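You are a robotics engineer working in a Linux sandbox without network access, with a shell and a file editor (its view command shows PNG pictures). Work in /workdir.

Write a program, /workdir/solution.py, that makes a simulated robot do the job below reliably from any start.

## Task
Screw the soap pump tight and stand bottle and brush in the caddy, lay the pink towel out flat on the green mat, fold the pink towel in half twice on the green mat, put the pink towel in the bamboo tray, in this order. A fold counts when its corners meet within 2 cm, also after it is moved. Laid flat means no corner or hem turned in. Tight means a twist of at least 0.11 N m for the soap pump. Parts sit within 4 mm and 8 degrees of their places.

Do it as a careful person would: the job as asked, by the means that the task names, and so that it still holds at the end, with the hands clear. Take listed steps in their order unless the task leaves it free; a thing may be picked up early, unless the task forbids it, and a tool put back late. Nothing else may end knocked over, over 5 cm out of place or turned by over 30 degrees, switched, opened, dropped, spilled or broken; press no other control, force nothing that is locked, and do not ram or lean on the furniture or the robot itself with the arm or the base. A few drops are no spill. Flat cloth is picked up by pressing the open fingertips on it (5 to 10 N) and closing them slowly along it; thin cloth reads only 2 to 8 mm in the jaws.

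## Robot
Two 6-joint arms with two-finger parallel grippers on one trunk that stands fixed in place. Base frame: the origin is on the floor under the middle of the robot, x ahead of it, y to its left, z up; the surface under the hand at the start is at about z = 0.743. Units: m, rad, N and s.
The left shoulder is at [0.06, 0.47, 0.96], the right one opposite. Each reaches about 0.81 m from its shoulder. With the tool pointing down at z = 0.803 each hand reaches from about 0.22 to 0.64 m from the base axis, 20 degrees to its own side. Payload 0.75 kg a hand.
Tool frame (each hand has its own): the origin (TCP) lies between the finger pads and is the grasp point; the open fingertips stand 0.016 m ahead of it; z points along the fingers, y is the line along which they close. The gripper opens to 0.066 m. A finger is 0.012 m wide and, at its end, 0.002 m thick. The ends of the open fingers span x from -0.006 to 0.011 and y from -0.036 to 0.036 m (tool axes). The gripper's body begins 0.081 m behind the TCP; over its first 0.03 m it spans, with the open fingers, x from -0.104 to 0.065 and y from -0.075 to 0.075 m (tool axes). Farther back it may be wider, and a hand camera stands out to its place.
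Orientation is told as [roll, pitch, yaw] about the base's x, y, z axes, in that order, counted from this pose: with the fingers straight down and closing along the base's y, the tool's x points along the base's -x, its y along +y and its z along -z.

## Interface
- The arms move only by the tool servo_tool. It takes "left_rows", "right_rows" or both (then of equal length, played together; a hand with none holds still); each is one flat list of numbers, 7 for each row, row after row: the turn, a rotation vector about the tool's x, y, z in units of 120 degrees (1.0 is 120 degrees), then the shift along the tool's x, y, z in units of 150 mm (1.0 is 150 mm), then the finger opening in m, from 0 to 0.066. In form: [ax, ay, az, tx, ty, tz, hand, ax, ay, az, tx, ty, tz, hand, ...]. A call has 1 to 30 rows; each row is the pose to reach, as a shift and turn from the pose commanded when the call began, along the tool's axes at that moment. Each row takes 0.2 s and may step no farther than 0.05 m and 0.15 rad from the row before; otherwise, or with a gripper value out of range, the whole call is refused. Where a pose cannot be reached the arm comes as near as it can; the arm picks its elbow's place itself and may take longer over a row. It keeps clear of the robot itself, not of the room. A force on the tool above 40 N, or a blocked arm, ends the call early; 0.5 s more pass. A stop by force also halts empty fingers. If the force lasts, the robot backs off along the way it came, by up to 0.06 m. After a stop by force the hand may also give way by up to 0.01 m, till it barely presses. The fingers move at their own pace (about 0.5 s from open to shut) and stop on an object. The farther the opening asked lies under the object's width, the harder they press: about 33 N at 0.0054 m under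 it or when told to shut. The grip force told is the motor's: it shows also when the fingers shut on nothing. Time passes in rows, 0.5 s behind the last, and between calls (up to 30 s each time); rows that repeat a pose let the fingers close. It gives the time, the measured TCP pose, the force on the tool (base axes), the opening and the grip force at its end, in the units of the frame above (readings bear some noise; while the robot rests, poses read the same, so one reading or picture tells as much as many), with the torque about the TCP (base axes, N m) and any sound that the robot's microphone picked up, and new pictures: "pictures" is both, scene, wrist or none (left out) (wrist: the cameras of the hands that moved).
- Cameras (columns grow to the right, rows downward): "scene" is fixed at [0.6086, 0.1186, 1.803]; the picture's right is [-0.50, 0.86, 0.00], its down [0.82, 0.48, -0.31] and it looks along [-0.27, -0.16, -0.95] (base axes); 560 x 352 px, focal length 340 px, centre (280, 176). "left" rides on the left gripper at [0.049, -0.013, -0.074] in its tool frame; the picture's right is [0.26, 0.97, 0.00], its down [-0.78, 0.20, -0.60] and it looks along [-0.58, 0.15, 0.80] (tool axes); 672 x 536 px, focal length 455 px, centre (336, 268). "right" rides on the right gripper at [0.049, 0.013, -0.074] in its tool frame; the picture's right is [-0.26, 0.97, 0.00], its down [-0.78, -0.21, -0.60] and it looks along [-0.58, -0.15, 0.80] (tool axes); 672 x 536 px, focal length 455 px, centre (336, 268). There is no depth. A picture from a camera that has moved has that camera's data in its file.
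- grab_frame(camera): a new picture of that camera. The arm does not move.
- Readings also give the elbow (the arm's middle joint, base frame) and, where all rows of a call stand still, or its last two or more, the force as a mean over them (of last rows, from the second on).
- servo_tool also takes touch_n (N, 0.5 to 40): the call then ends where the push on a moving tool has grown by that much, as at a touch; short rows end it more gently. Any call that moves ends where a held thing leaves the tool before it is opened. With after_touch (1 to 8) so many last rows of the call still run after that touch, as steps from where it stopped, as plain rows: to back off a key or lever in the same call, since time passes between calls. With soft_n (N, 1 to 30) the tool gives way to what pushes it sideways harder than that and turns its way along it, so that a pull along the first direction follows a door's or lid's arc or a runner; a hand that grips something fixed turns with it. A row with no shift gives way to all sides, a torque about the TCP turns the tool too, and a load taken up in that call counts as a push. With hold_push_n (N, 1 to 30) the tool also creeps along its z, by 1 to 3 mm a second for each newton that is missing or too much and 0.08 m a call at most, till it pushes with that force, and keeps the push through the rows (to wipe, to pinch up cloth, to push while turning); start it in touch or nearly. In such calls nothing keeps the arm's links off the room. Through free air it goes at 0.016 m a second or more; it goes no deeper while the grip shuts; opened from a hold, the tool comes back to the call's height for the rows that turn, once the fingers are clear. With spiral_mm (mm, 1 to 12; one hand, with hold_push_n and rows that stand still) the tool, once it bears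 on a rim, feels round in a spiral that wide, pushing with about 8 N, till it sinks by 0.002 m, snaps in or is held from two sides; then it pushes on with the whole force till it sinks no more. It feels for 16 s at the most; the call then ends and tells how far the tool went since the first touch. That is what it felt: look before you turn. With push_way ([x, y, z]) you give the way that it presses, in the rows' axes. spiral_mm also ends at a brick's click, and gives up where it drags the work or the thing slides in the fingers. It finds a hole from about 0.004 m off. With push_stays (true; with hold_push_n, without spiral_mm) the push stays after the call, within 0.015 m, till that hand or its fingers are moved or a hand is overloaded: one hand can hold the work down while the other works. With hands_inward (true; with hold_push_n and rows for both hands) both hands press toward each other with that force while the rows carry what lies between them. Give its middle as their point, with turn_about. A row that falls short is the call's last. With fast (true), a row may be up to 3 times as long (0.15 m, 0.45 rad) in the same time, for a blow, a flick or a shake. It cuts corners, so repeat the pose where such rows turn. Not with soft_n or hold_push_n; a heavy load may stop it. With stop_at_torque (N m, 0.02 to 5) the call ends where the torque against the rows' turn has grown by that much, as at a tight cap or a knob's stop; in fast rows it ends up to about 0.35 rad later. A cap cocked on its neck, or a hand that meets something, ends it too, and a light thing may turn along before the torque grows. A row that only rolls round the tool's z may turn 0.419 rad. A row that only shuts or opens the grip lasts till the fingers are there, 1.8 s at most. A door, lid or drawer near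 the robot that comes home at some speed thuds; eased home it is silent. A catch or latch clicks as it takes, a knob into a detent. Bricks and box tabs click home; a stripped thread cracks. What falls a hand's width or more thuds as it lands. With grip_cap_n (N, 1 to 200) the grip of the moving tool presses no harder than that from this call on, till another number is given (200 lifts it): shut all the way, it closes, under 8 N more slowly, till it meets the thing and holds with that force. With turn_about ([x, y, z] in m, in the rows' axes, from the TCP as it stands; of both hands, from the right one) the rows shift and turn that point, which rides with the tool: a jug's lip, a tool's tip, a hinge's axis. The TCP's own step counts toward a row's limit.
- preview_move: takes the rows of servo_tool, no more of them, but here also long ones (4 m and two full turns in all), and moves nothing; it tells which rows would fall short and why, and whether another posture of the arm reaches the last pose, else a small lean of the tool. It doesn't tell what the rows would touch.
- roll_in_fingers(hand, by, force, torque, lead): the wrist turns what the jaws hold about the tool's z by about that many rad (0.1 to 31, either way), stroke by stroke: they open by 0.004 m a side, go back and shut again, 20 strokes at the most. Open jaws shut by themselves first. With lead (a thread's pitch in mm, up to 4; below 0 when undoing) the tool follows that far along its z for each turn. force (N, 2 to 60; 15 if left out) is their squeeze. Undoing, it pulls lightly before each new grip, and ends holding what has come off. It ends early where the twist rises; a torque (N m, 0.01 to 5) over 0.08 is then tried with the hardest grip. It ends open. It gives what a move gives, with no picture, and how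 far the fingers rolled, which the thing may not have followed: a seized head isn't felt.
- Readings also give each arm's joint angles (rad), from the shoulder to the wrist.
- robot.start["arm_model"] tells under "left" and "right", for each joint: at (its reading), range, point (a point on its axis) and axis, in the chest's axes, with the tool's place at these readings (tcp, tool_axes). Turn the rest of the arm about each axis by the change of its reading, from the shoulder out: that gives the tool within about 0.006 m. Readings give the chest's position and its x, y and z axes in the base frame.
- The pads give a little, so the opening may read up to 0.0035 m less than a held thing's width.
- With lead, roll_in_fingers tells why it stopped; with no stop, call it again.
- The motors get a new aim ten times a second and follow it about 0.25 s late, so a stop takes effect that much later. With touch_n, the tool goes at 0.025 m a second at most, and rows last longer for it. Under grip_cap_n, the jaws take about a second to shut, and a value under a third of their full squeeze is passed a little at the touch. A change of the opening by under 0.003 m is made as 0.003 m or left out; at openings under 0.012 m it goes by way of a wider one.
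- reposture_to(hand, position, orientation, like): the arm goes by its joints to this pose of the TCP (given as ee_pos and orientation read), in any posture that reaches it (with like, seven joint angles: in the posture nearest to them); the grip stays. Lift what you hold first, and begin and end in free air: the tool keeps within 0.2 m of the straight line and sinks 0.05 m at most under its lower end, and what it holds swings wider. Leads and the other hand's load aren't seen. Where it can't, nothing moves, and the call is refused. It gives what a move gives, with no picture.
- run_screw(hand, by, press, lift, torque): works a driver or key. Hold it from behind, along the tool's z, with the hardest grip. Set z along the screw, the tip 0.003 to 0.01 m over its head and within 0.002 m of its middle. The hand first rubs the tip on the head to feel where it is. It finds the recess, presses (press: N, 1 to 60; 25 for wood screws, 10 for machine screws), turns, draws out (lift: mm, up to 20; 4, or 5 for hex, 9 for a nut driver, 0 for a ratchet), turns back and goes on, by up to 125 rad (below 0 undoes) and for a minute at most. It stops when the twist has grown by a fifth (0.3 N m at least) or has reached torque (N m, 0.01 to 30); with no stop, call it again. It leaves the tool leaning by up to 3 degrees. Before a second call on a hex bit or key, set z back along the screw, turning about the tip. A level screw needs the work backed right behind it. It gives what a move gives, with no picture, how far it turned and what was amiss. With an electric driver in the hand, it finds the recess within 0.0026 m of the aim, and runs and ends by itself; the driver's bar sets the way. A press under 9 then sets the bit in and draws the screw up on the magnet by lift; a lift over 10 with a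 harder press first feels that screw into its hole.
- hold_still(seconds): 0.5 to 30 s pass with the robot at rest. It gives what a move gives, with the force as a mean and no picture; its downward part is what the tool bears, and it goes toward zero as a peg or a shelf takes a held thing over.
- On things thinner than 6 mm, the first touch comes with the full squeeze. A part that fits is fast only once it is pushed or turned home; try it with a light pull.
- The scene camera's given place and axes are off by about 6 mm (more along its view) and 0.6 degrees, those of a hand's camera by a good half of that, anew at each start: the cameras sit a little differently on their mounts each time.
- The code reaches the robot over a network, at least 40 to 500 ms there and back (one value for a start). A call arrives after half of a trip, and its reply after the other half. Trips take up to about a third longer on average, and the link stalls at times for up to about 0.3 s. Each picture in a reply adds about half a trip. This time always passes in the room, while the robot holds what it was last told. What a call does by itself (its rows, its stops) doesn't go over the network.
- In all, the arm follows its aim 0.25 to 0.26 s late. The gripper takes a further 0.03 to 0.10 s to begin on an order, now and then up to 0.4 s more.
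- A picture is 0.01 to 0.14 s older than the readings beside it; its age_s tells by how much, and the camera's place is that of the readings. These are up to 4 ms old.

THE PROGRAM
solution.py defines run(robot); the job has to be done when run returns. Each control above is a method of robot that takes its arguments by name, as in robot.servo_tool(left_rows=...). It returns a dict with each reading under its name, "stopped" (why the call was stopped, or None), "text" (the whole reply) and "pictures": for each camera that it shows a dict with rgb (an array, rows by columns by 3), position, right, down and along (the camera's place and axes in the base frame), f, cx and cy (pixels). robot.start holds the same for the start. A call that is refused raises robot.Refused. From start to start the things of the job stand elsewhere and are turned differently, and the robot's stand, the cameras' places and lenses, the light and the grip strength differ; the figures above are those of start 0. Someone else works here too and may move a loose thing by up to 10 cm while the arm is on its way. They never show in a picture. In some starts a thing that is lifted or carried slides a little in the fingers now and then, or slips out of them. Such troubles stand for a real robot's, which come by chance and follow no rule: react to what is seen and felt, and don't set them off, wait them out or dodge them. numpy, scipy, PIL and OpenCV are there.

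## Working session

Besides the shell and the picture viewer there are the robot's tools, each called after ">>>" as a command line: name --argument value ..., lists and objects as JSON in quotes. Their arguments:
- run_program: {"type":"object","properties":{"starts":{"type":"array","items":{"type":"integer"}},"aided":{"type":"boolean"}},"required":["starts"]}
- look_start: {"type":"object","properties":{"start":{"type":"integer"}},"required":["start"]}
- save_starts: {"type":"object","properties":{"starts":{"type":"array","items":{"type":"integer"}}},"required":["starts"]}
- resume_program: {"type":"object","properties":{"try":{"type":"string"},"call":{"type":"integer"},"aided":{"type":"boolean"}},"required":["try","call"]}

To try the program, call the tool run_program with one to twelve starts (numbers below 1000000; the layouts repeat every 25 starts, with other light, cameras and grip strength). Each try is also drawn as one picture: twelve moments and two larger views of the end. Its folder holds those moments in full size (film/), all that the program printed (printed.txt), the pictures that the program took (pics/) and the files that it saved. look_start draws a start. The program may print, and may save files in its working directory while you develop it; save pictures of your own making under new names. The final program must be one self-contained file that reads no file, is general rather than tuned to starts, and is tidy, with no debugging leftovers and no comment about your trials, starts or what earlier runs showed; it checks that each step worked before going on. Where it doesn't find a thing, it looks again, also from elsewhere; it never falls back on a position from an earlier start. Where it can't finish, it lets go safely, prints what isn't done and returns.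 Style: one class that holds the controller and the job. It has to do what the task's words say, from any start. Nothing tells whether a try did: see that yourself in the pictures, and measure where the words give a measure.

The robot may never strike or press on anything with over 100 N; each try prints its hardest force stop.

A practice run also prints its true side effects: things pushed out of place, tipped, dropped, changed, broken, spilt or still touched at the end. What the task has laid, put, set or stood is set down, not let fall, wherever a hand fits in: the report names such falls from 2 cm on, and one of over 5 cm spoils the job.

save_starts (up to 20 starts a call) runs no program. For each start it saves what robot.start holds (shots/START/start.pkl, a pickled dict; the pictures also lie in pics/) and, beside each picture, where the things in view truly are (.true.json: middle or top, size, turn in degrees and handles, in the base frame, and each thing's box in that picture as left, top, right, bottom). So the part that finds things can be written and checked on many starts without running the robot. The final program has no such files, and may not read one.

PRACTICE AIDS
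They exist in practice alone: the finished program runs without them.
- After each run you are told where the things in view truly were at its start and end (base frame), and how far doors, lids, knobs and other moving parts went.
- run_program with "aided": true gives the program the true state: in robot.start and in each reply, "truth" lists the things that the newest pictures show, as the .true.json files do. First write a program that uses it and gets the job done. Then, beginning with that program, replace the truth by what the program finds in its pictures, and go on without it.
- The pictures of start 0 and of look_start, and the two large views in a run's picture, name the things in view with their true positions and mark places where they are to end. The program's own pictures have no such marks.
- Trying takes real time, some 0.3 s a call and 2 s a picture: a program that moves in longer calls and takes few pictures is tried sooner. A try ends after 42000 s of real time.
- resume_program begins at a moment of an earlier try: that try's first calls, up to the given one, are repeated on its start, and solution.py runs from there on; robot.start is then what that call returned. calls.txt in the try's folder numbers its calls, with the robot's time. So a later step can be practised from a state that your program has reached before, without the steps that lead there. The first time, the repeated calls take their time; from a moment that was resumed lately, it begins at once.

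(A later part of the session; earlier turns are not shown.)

View /workdir/dev/m1.png

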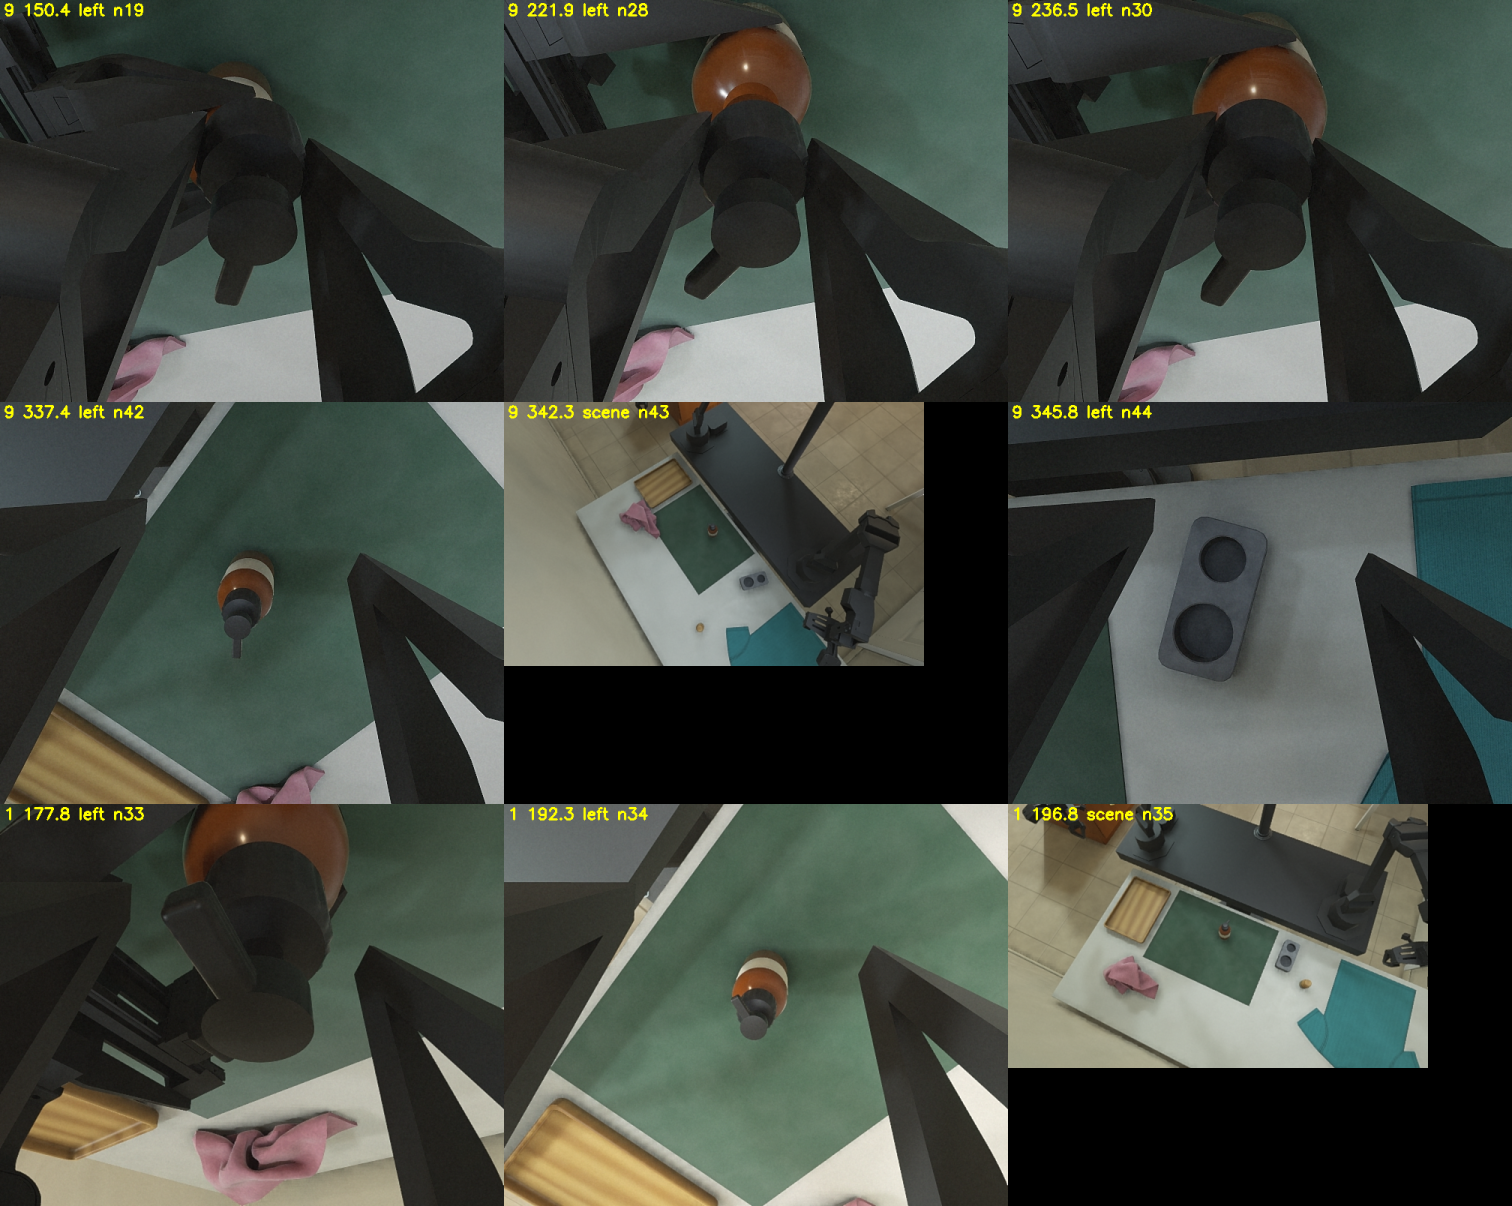

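```bash
cd /workdir/runs; for s in 100 101 102 103 104 105 106 107; do echo == $s; awk '/ length|RETRY|FLAT|option pin/{print substr($0,1,60)} / sheet/{printf "%s", substr($0,1,130); getline; n=index($0,"]] "); print " TRUE " substr($0,n+3,11)}' 017_start$s/log.txt | sed 's/np.//g; s/False_/F/g; s/True_/T/g; s/False/F/g; s/True/T/g' | awk '/length/{printf "L%.2f ", $NF; next} /option/{printf "pin%s ",$NF; next} {print}' ; done
```

```text
== 100
[ 42.0] sheet [ 592.6 -281.6  743. ] [158.2 253.2] area 0.214 [1.96 1.72 1.5  1.21] [F, F] F TRUE 0.2 0.813 t
L0.29 L0.51 [164.7] sheet [306.5  35.  743. ] [223.9 494.1] area 0.449 [0.81 1.98 0.77 1.18] [F, F] F TRUE 0.43 0.777 
L0.38 L0.42 L0.48 L0.52 [354.6] sheet [314.1  43.4 743. ] [236.8 492.6] area 0.529 [1.09 1.8  0.97 1.16] [F, F] F TRUE 0.52 0.774 
L0.39 L0.50 [487.5] sheet [304.1  40.4 743. ] [210.1 485.5] area 0.474 [1.   2.26 0.88 1.09] [F, F] F TRUE 0.45 0.776 
L0.40 L0.53 [611.2] sheet [395.9   2.5 743. ] [303.8 435. ] area 0.994 [1.54 1.96 1.82 1.7 ] [T, T] T TRUE 0.97 0.763 
[611.2] FLAT 0.97
[643.9] sheet [409.6 -26.1 743. ] [168.9 438.3] area 0.506 [1.55 1.61 1.83 1.8 ] [T, T] F TRUE 0.49 0.763 
[695.3] sheet [385.5 -28.5 743. ] [155.7 234. ] area 0.250 [1.89 1.73 2.19 1.71] [F, F] F TRUE 0.24 0.788 
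[751.6] sheet [ 351.6 -390.5  743. ] [234.6 169. ] area 0.279 [1.83 1.79 1.8  2.15] [F, F] F TRUE 0.27 0.789 
== 101
[ 31.6] sheet [ 687.5 -253.   743. ] [159.7 242.9] area 0.209 [1.63 1.65 1.81 1.62] [F, F] F TRUE 0.2 0.813 t
L0.33 L0.44 L0.45 L0.52 [179.5] sheet [400. -23. 743.] [296.9 424.2] area 0.885 [1.27 1.7  1.76 1.71] [T, T] F TRUE 0.87 0.777 
pin0.012 [206.6] sheet [375.3 -20.9 743. ] [306.8 425.5] area 0.933 [1.78 1.84 1.61 1.72] [T, T] F TRUE 0.91 0.773 
pin0.012 [238.1] sheet [394.9 -17.6 743. ] [304.8 431.9] area 0.972 [1.79 1.72 1.79 1.77] [T, T] T TRUE 0.95 0.757 
[238.1] FLAT 0.95
[272.3] sheet [413.4 -25.1 743. ] [164.3 436.6] area 0.504 [1.59 1.6  1.8  1.8 ] [T, T] F TRUE 0.5 0.762 t
[314.9] sheet [385.7  -4.7 743. ] [174.1 242.7] area 0.260 [2.28 2.01 1.65 2.11] [F, F] F TRUE 0.25 0.792 
[360.6] sheet [ 370.2 -388.9  743. ] [271.6 176.5] area 0.277 [1.79 1.82 2.15 1.69] [F, F] F TRUE 0.3 0.795 t
== 102
[ 33.2] sheet [ 633.8 -245.4  743. ] [171.6 235.2] area 0.216 [1.73 1.27 1.55 1.19] [F, F] F TRUE 0.21 0.81 t
L0.32 [ 92.8] RETRY the towel slipped from the fingers
[113.5] sheet [399.2 -57.2 743. ] [196.  184.5] area 0.207 [1.61 1.85 2.18 1.73] [F, F] F TRUE 0.2 0.829 t
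L0.39 L0.42 L0.53 [241.6] sheet [405.1 -17.9 743. ] [302.9 432.8] area 0.978 [1.56 1.7  1.72 1.7 ] [T, T] T TRUE 0.96 0.753 
[241.6] FLAT 0.96
[268.7] sheet [397.6 -20.4 743. ] [155.5 433.1] area 0.494 [1.7  1.64 1.71 1.76] [T, T] F TRUE 0.49 0.77 t
[308.0] sheet [386.4 -31.4 743. ] [154.4 238.5] area 0.251 [1.92 1.9  2.06 2.01] [F, F] F TRUE 0.24 0.786 
[355.2] sheet [ 375.5 -407.2  743. ] [238.7 153.1] area 0.261 [2.01 1.7  1.92 2.06] [F, F] F TRUE 0.25 0.791 
== 103
[ 37.8] sheet [ 622.3 -274.   743. ] [170.8 243.8] area 0.214 [1.47 1.66 1.59 1.16] [F, F] F TRUE 0.21 0.806 
L0.31 L0.36 L0.43 L0.50 [210.6] sheet [403.1 -10.9 743. ] [287.7 413.4] area 0.832 [1.08 1.83 1.85 1.94] [F, T] F TRUE 0.82 0.775 
pin0.012 [241.8] sheet [418.6 -25.6 743. ] [297.4 437.4] area 0.981 [1.75 1.8  1.99 2.19] [T, F] T TRUE 0.97 0.768 
[241.8] FLAT 0.97
[255.3] RETRY the towel could not be picked up
== 104
[ 41.0] sheet [ 643.2 -273.8  743. ] [137.7 241. ] area 0.189 [1.93 1.66 1.66 1.36] [F, F] F TRUE 0.18 0.829 
L0.36 L0.55 [143.2] RETRY the towel slipped from the fingers
[165.4] sheet [ 479.8 -107.7  743. ] [247.4 156.8] area 0.234 [2.31 1.56 1.66 1.42] [F, F] F TRUE 0.23 0.826 
L0.23 L0.44 L0.42 L0.51 [354.4] sheet [337.9  31.8 743. ] [228.  499.1] area 0.486 [0.88 2.11 0.78 1.15] [F, F] F TRUE 0.47 0.776 
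L0.37 L0.51 [492.7] sheet [328.1  22.6 743. ] [202.3 481.9] area 0.419 [0.89 1.87 0.81 0.97] [F, F] F TRUE 0.4 0.776 t
L0.38 L0.47 L0.50 [695.1] sheet [413.  -32.1 743. ] [284.8 419.4] area 0.506 [0.74 1.77 0.78 1.21] [F, F] F TRUE 0.49 0.777 
L0.36 L0.51 [823.2] sheet [419.4 -13.6 743. ] [286.4 421.1] area 0.527 [0.86 1.71 0.9  1.35] [F, F] F TRUE 0.51 0.776 
L0.38 L0.48 L0.49 [972.4] sheet [429.1 -15.  743. ] [304.4 430.7] area 0.976 [1.46 1.94 1.75 1.79] [T, T] T TRUE 0.95 0.762 
[972.4] FLAT 0.95
[1004.4] sheet [404. -36. 743.] [163.6 442.4] area 0.516 [1.62 1.68 1.83 1.76] [T, T] F TRUE 0.5 0.766 t
[1058.0] sheet [385.2 -42.6 743. ] [158.6 234. ] area 0.269 [1.8  1.81 1.96 1.82] [F, F] F TRUE 0.26 0.783 
[1109.4] sheet [ 425.7 -401.5  743. ] [239.4 174.5] area 0.300 [1.72 1.68 1.81 1.86] [F, F] F TRUE 0.28 0.781 
== 105
[ 38.0] sheet [ 634.2 -232.6  743. ] [150.8 235.7] area 0.201 [1.75 1.29 1.72 1.39] [F, F] F TRUE 0.2 0.812 t
L0.33 L0.51 [156.8] sheet [386.4  -9.7 743. ] [281.  424.1] area 0.467 [0.64 1.48 0.68 1.4 ] [F, F] F TRUE 0.46 0.778 
L0.35 L0.51 [271.0] sheet [314.4  42.1 743. ] [211.5 488.1] area 0.416 [0.6  1.97 0.58 1.09] [F, F] F TRUE 0.41 0.776 
L0.40 L0.49 [392.5] sheet [401.7 -15.  743. ] [304.7 426.5] area 0.953 [1.14 1.77 1.75 1.67] [F, T] T TRUE 0.94 0.768 
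[392.5] FLAT 0.94
[420.1] sheet [416.4 -24.1 743. ] [176.2 432. ] area 0.519 [1.59 1.67 1.85 1.82] [T, T] F TRUE 0.51 0.769 
[467.0] sheet [388.  -26.4 743. ] [164.  244.2] area 0.282 [1.71 2.12 2.05 1.93] [F, F] F TRUE 0.28 0.786 
[517.4] sheet [ 353.7 -404.6  743. ] [250.6 169.4] area 0.302 [1.88 2.11 1.69 2.  ] [F, F] F TRUE 0.3 0.784 t
== 106
[ 33.4] sheet [ 628.5 -318.7  743. ] [170.6 237.9] area 0.219 [2.07 1.29 1.53 1.1 ] [F, F] F TRUE 0.2 0.807 t
L0.38 L0.49 [152.6] sheet [384.1  -9.7 743. ] [299.  428.2] area 0.955 [1.5  2.09 1.7  1.69] [F, T] F TRUE 0.94 0.775 
pin0.004 [181.5] sheet [378.7  -6.8 743. ] [301.8 437.1] area 1.000 [1.69 1.73 1.67 2.15] [T, F] F TRUE 0.97 0.766 
pin0.004 [210.0] sheet [422.5 -35.7 743. ] [311.8 422.6] area 0.893 [1.59 1.27 1.73 1.68] [F, T] F TRUE 0.88 0.769 
pin0.004 [241.9] sheet [373.8 -21.  743. ] [307.8 425.6] area 0.944 [1.75 1.72 1.57 1.69] [T, T] T TRUE 0.93 0.765 
[241.9] FLAT 0.93
[254.3] RETRY the towel could not be picked up
== 107
[ 33.5] sheet [ 637.  -235.2  743. ] [151.7 231.1] area 0.197 [1.73 1.27 1.75 1.48] [F, F] F TRUE 0.19 0.824 
L0.32 L0.50 [138.5] sheet [313.8  82.5 743. ] [238.6 502.5] area 0.484 [0.61 2.39 0.58 1.48] [F, F] F TRUE 0.48 0.775 
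L0.38 L0.38 L0.48 [270.9] sheet [302.5  83.6 743. ] [226.3 495.6] area 0.452 [0.67 1.92 0.61 1.05] [F, F] F TRUE 0.45 0.78 t
L0.38 L0.46 L0.52 [401.8] sheet [389.4  14.8 743. ] [246.  430.3] area 0.733 [1.3  1.89 1.7  1.59] [F, T] F TRUE 0.71 0.776 
pin0.012 [429.9] sheet [375.6  19.  743. ] [303.4 432.9] area 0.969 [1.76 1.75 1.79 1.63] [T, T] T TRUE 0.95 0.758 
[429.9] FLAT 0.95
[442.5] RETRY the towel could not be picked up
```

```bash
cd /workdir; ls -la dev dev/src dev/exp; wc -l dev/src/*
```

```text
dev:
total 3628
drwxr-xr-x 6 agent agent    4096 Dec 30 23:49 .
drwxr-xr-x 8 agent agent    4096 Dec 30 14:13 ..
drwxr-xr-x 2 agent agent    4096 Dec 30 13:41 __pycache__
-rw-r--r-- 1 agent agent    1443 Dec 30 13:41 base.py
-rwxr-xr-x 1 agent agent     387 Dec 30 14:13 build.sh
drwxr-xr-x 2 agent agent    4096 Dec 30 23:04 cal
-rw-r--r-- 1 agent agent    8465 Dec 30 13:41 cal_poses.pkl
-rw-r--r-- 1 agent agent    3101 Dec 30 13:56 calib.py
-rw-r--r-- 1 agent agent    2577 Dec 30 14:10 design.py
-rw-r--r-- 1 agent agent    5663 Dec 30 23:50 devbase.py
-rw-r--r-- 1 agent agent     273 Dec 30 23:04 ed.py
drwxr-xr-x 2 agent agent    4096 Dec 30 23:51 exp
-rw-r--r-- 1 agent agent    3771 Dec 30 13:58 fing.py
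-rw-r--r-- 1 agent agent    1038 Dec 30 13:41 gen_cal.py
-rw-r--r-- 1 agent agent    1655 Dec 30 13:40 kin.py
-rw-r--r-- 1 agent agent   90454 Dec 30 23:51 lib.py
-rw-r--r-- 1 agent agent 2135670 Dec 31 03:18 m1.png
-rw-r--r-- 1 agent agent 1358504 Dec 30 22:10 m2.png
-rw-r--r-- 1 agent agent    1666 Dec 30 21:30 mock.py
-rw-r--r-- 1 agent agent     845 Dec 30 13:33 mont.py
-rw-r--r-- 1 agent agent   11472 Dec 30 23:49 old_towel.py
-rw-r--r-- 1 agent agent     721 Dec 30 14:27 pk.py
drwxr-xr-x 2 agent agent    4096 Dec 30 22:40 src
-rw-r--r-- 1 agent agent     532 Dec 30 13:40 t1.py
-rw-r--r-- 1 agent agent     428 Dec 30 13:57 t2.py
-rw-r--r-- 1 agent agent    1707 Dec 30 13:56 t3.py
-rw-r--r-- 1 agent agent     464 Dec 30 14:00 t4.py
-rw-r--r-- 1 agent agent    1589 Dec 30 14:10 t5.py

dev/exp:
total 44
drwxr-xr-x 2 agent agent 4096 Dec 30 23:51 .
drwxr-xr-x 6 agent agent 4096 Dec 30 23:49 ..
-rw-r--r-- 1 agent agent  538 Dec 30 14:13 cal.py
-rw-r--r-- 1 agent agent 1481 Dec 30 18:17 pin.py
-rw-r--r-- 1 agent agent  777 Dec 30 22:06 pm1.py
-rw-r--r-- 1 agent agent 3537 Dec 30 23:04 pm2.py
-rw-r--r-- 1 agent agent  247 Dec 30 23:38 pm3.py
-rw-r--r-- 1 agent agent 1800 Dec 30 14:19 tw1.py
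-rw-r--r-- 1 agent agent  440 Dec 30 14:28 tw2.py
-rw-r--r-- 1 agent agent 2682 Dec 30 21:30 tw3.py
-rw-r--r-- 1 agent agent 2202 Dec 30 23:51 tw4.py

dev/src:
total 108
drwxr-xr-x 2 agent agent  4096 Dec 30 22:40 .
drwxr-xr-x 6 agent agent  4096 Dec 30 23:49 ..
-rw-r--r-- 1 agent agent 12994 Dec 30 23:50 a_head.py
-rw-r--r-- 1 agent agent 11398 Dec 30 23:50 b_things.py
-rw-r--r-- 1 agent agent  4761 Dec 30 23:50 c_cloth.py
-rw-r--r-- 1 agent agent 17342 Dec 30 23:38 j_motion.py
-rw-r--r-- 1 agent agent 23744 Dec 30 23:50 m_things.py
-rw-r--r-- 1 agent agent 20215 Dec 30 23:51 p_towel.py
  300 dev/src/a_head.py
  212 dev/src/b_things.py
   99 dev/src/c_cloth.py
  330 dev/src/j_motion.py
  438 dev/src/m_things.py
  344 dev/src/p_towel.py
 1723 total
```

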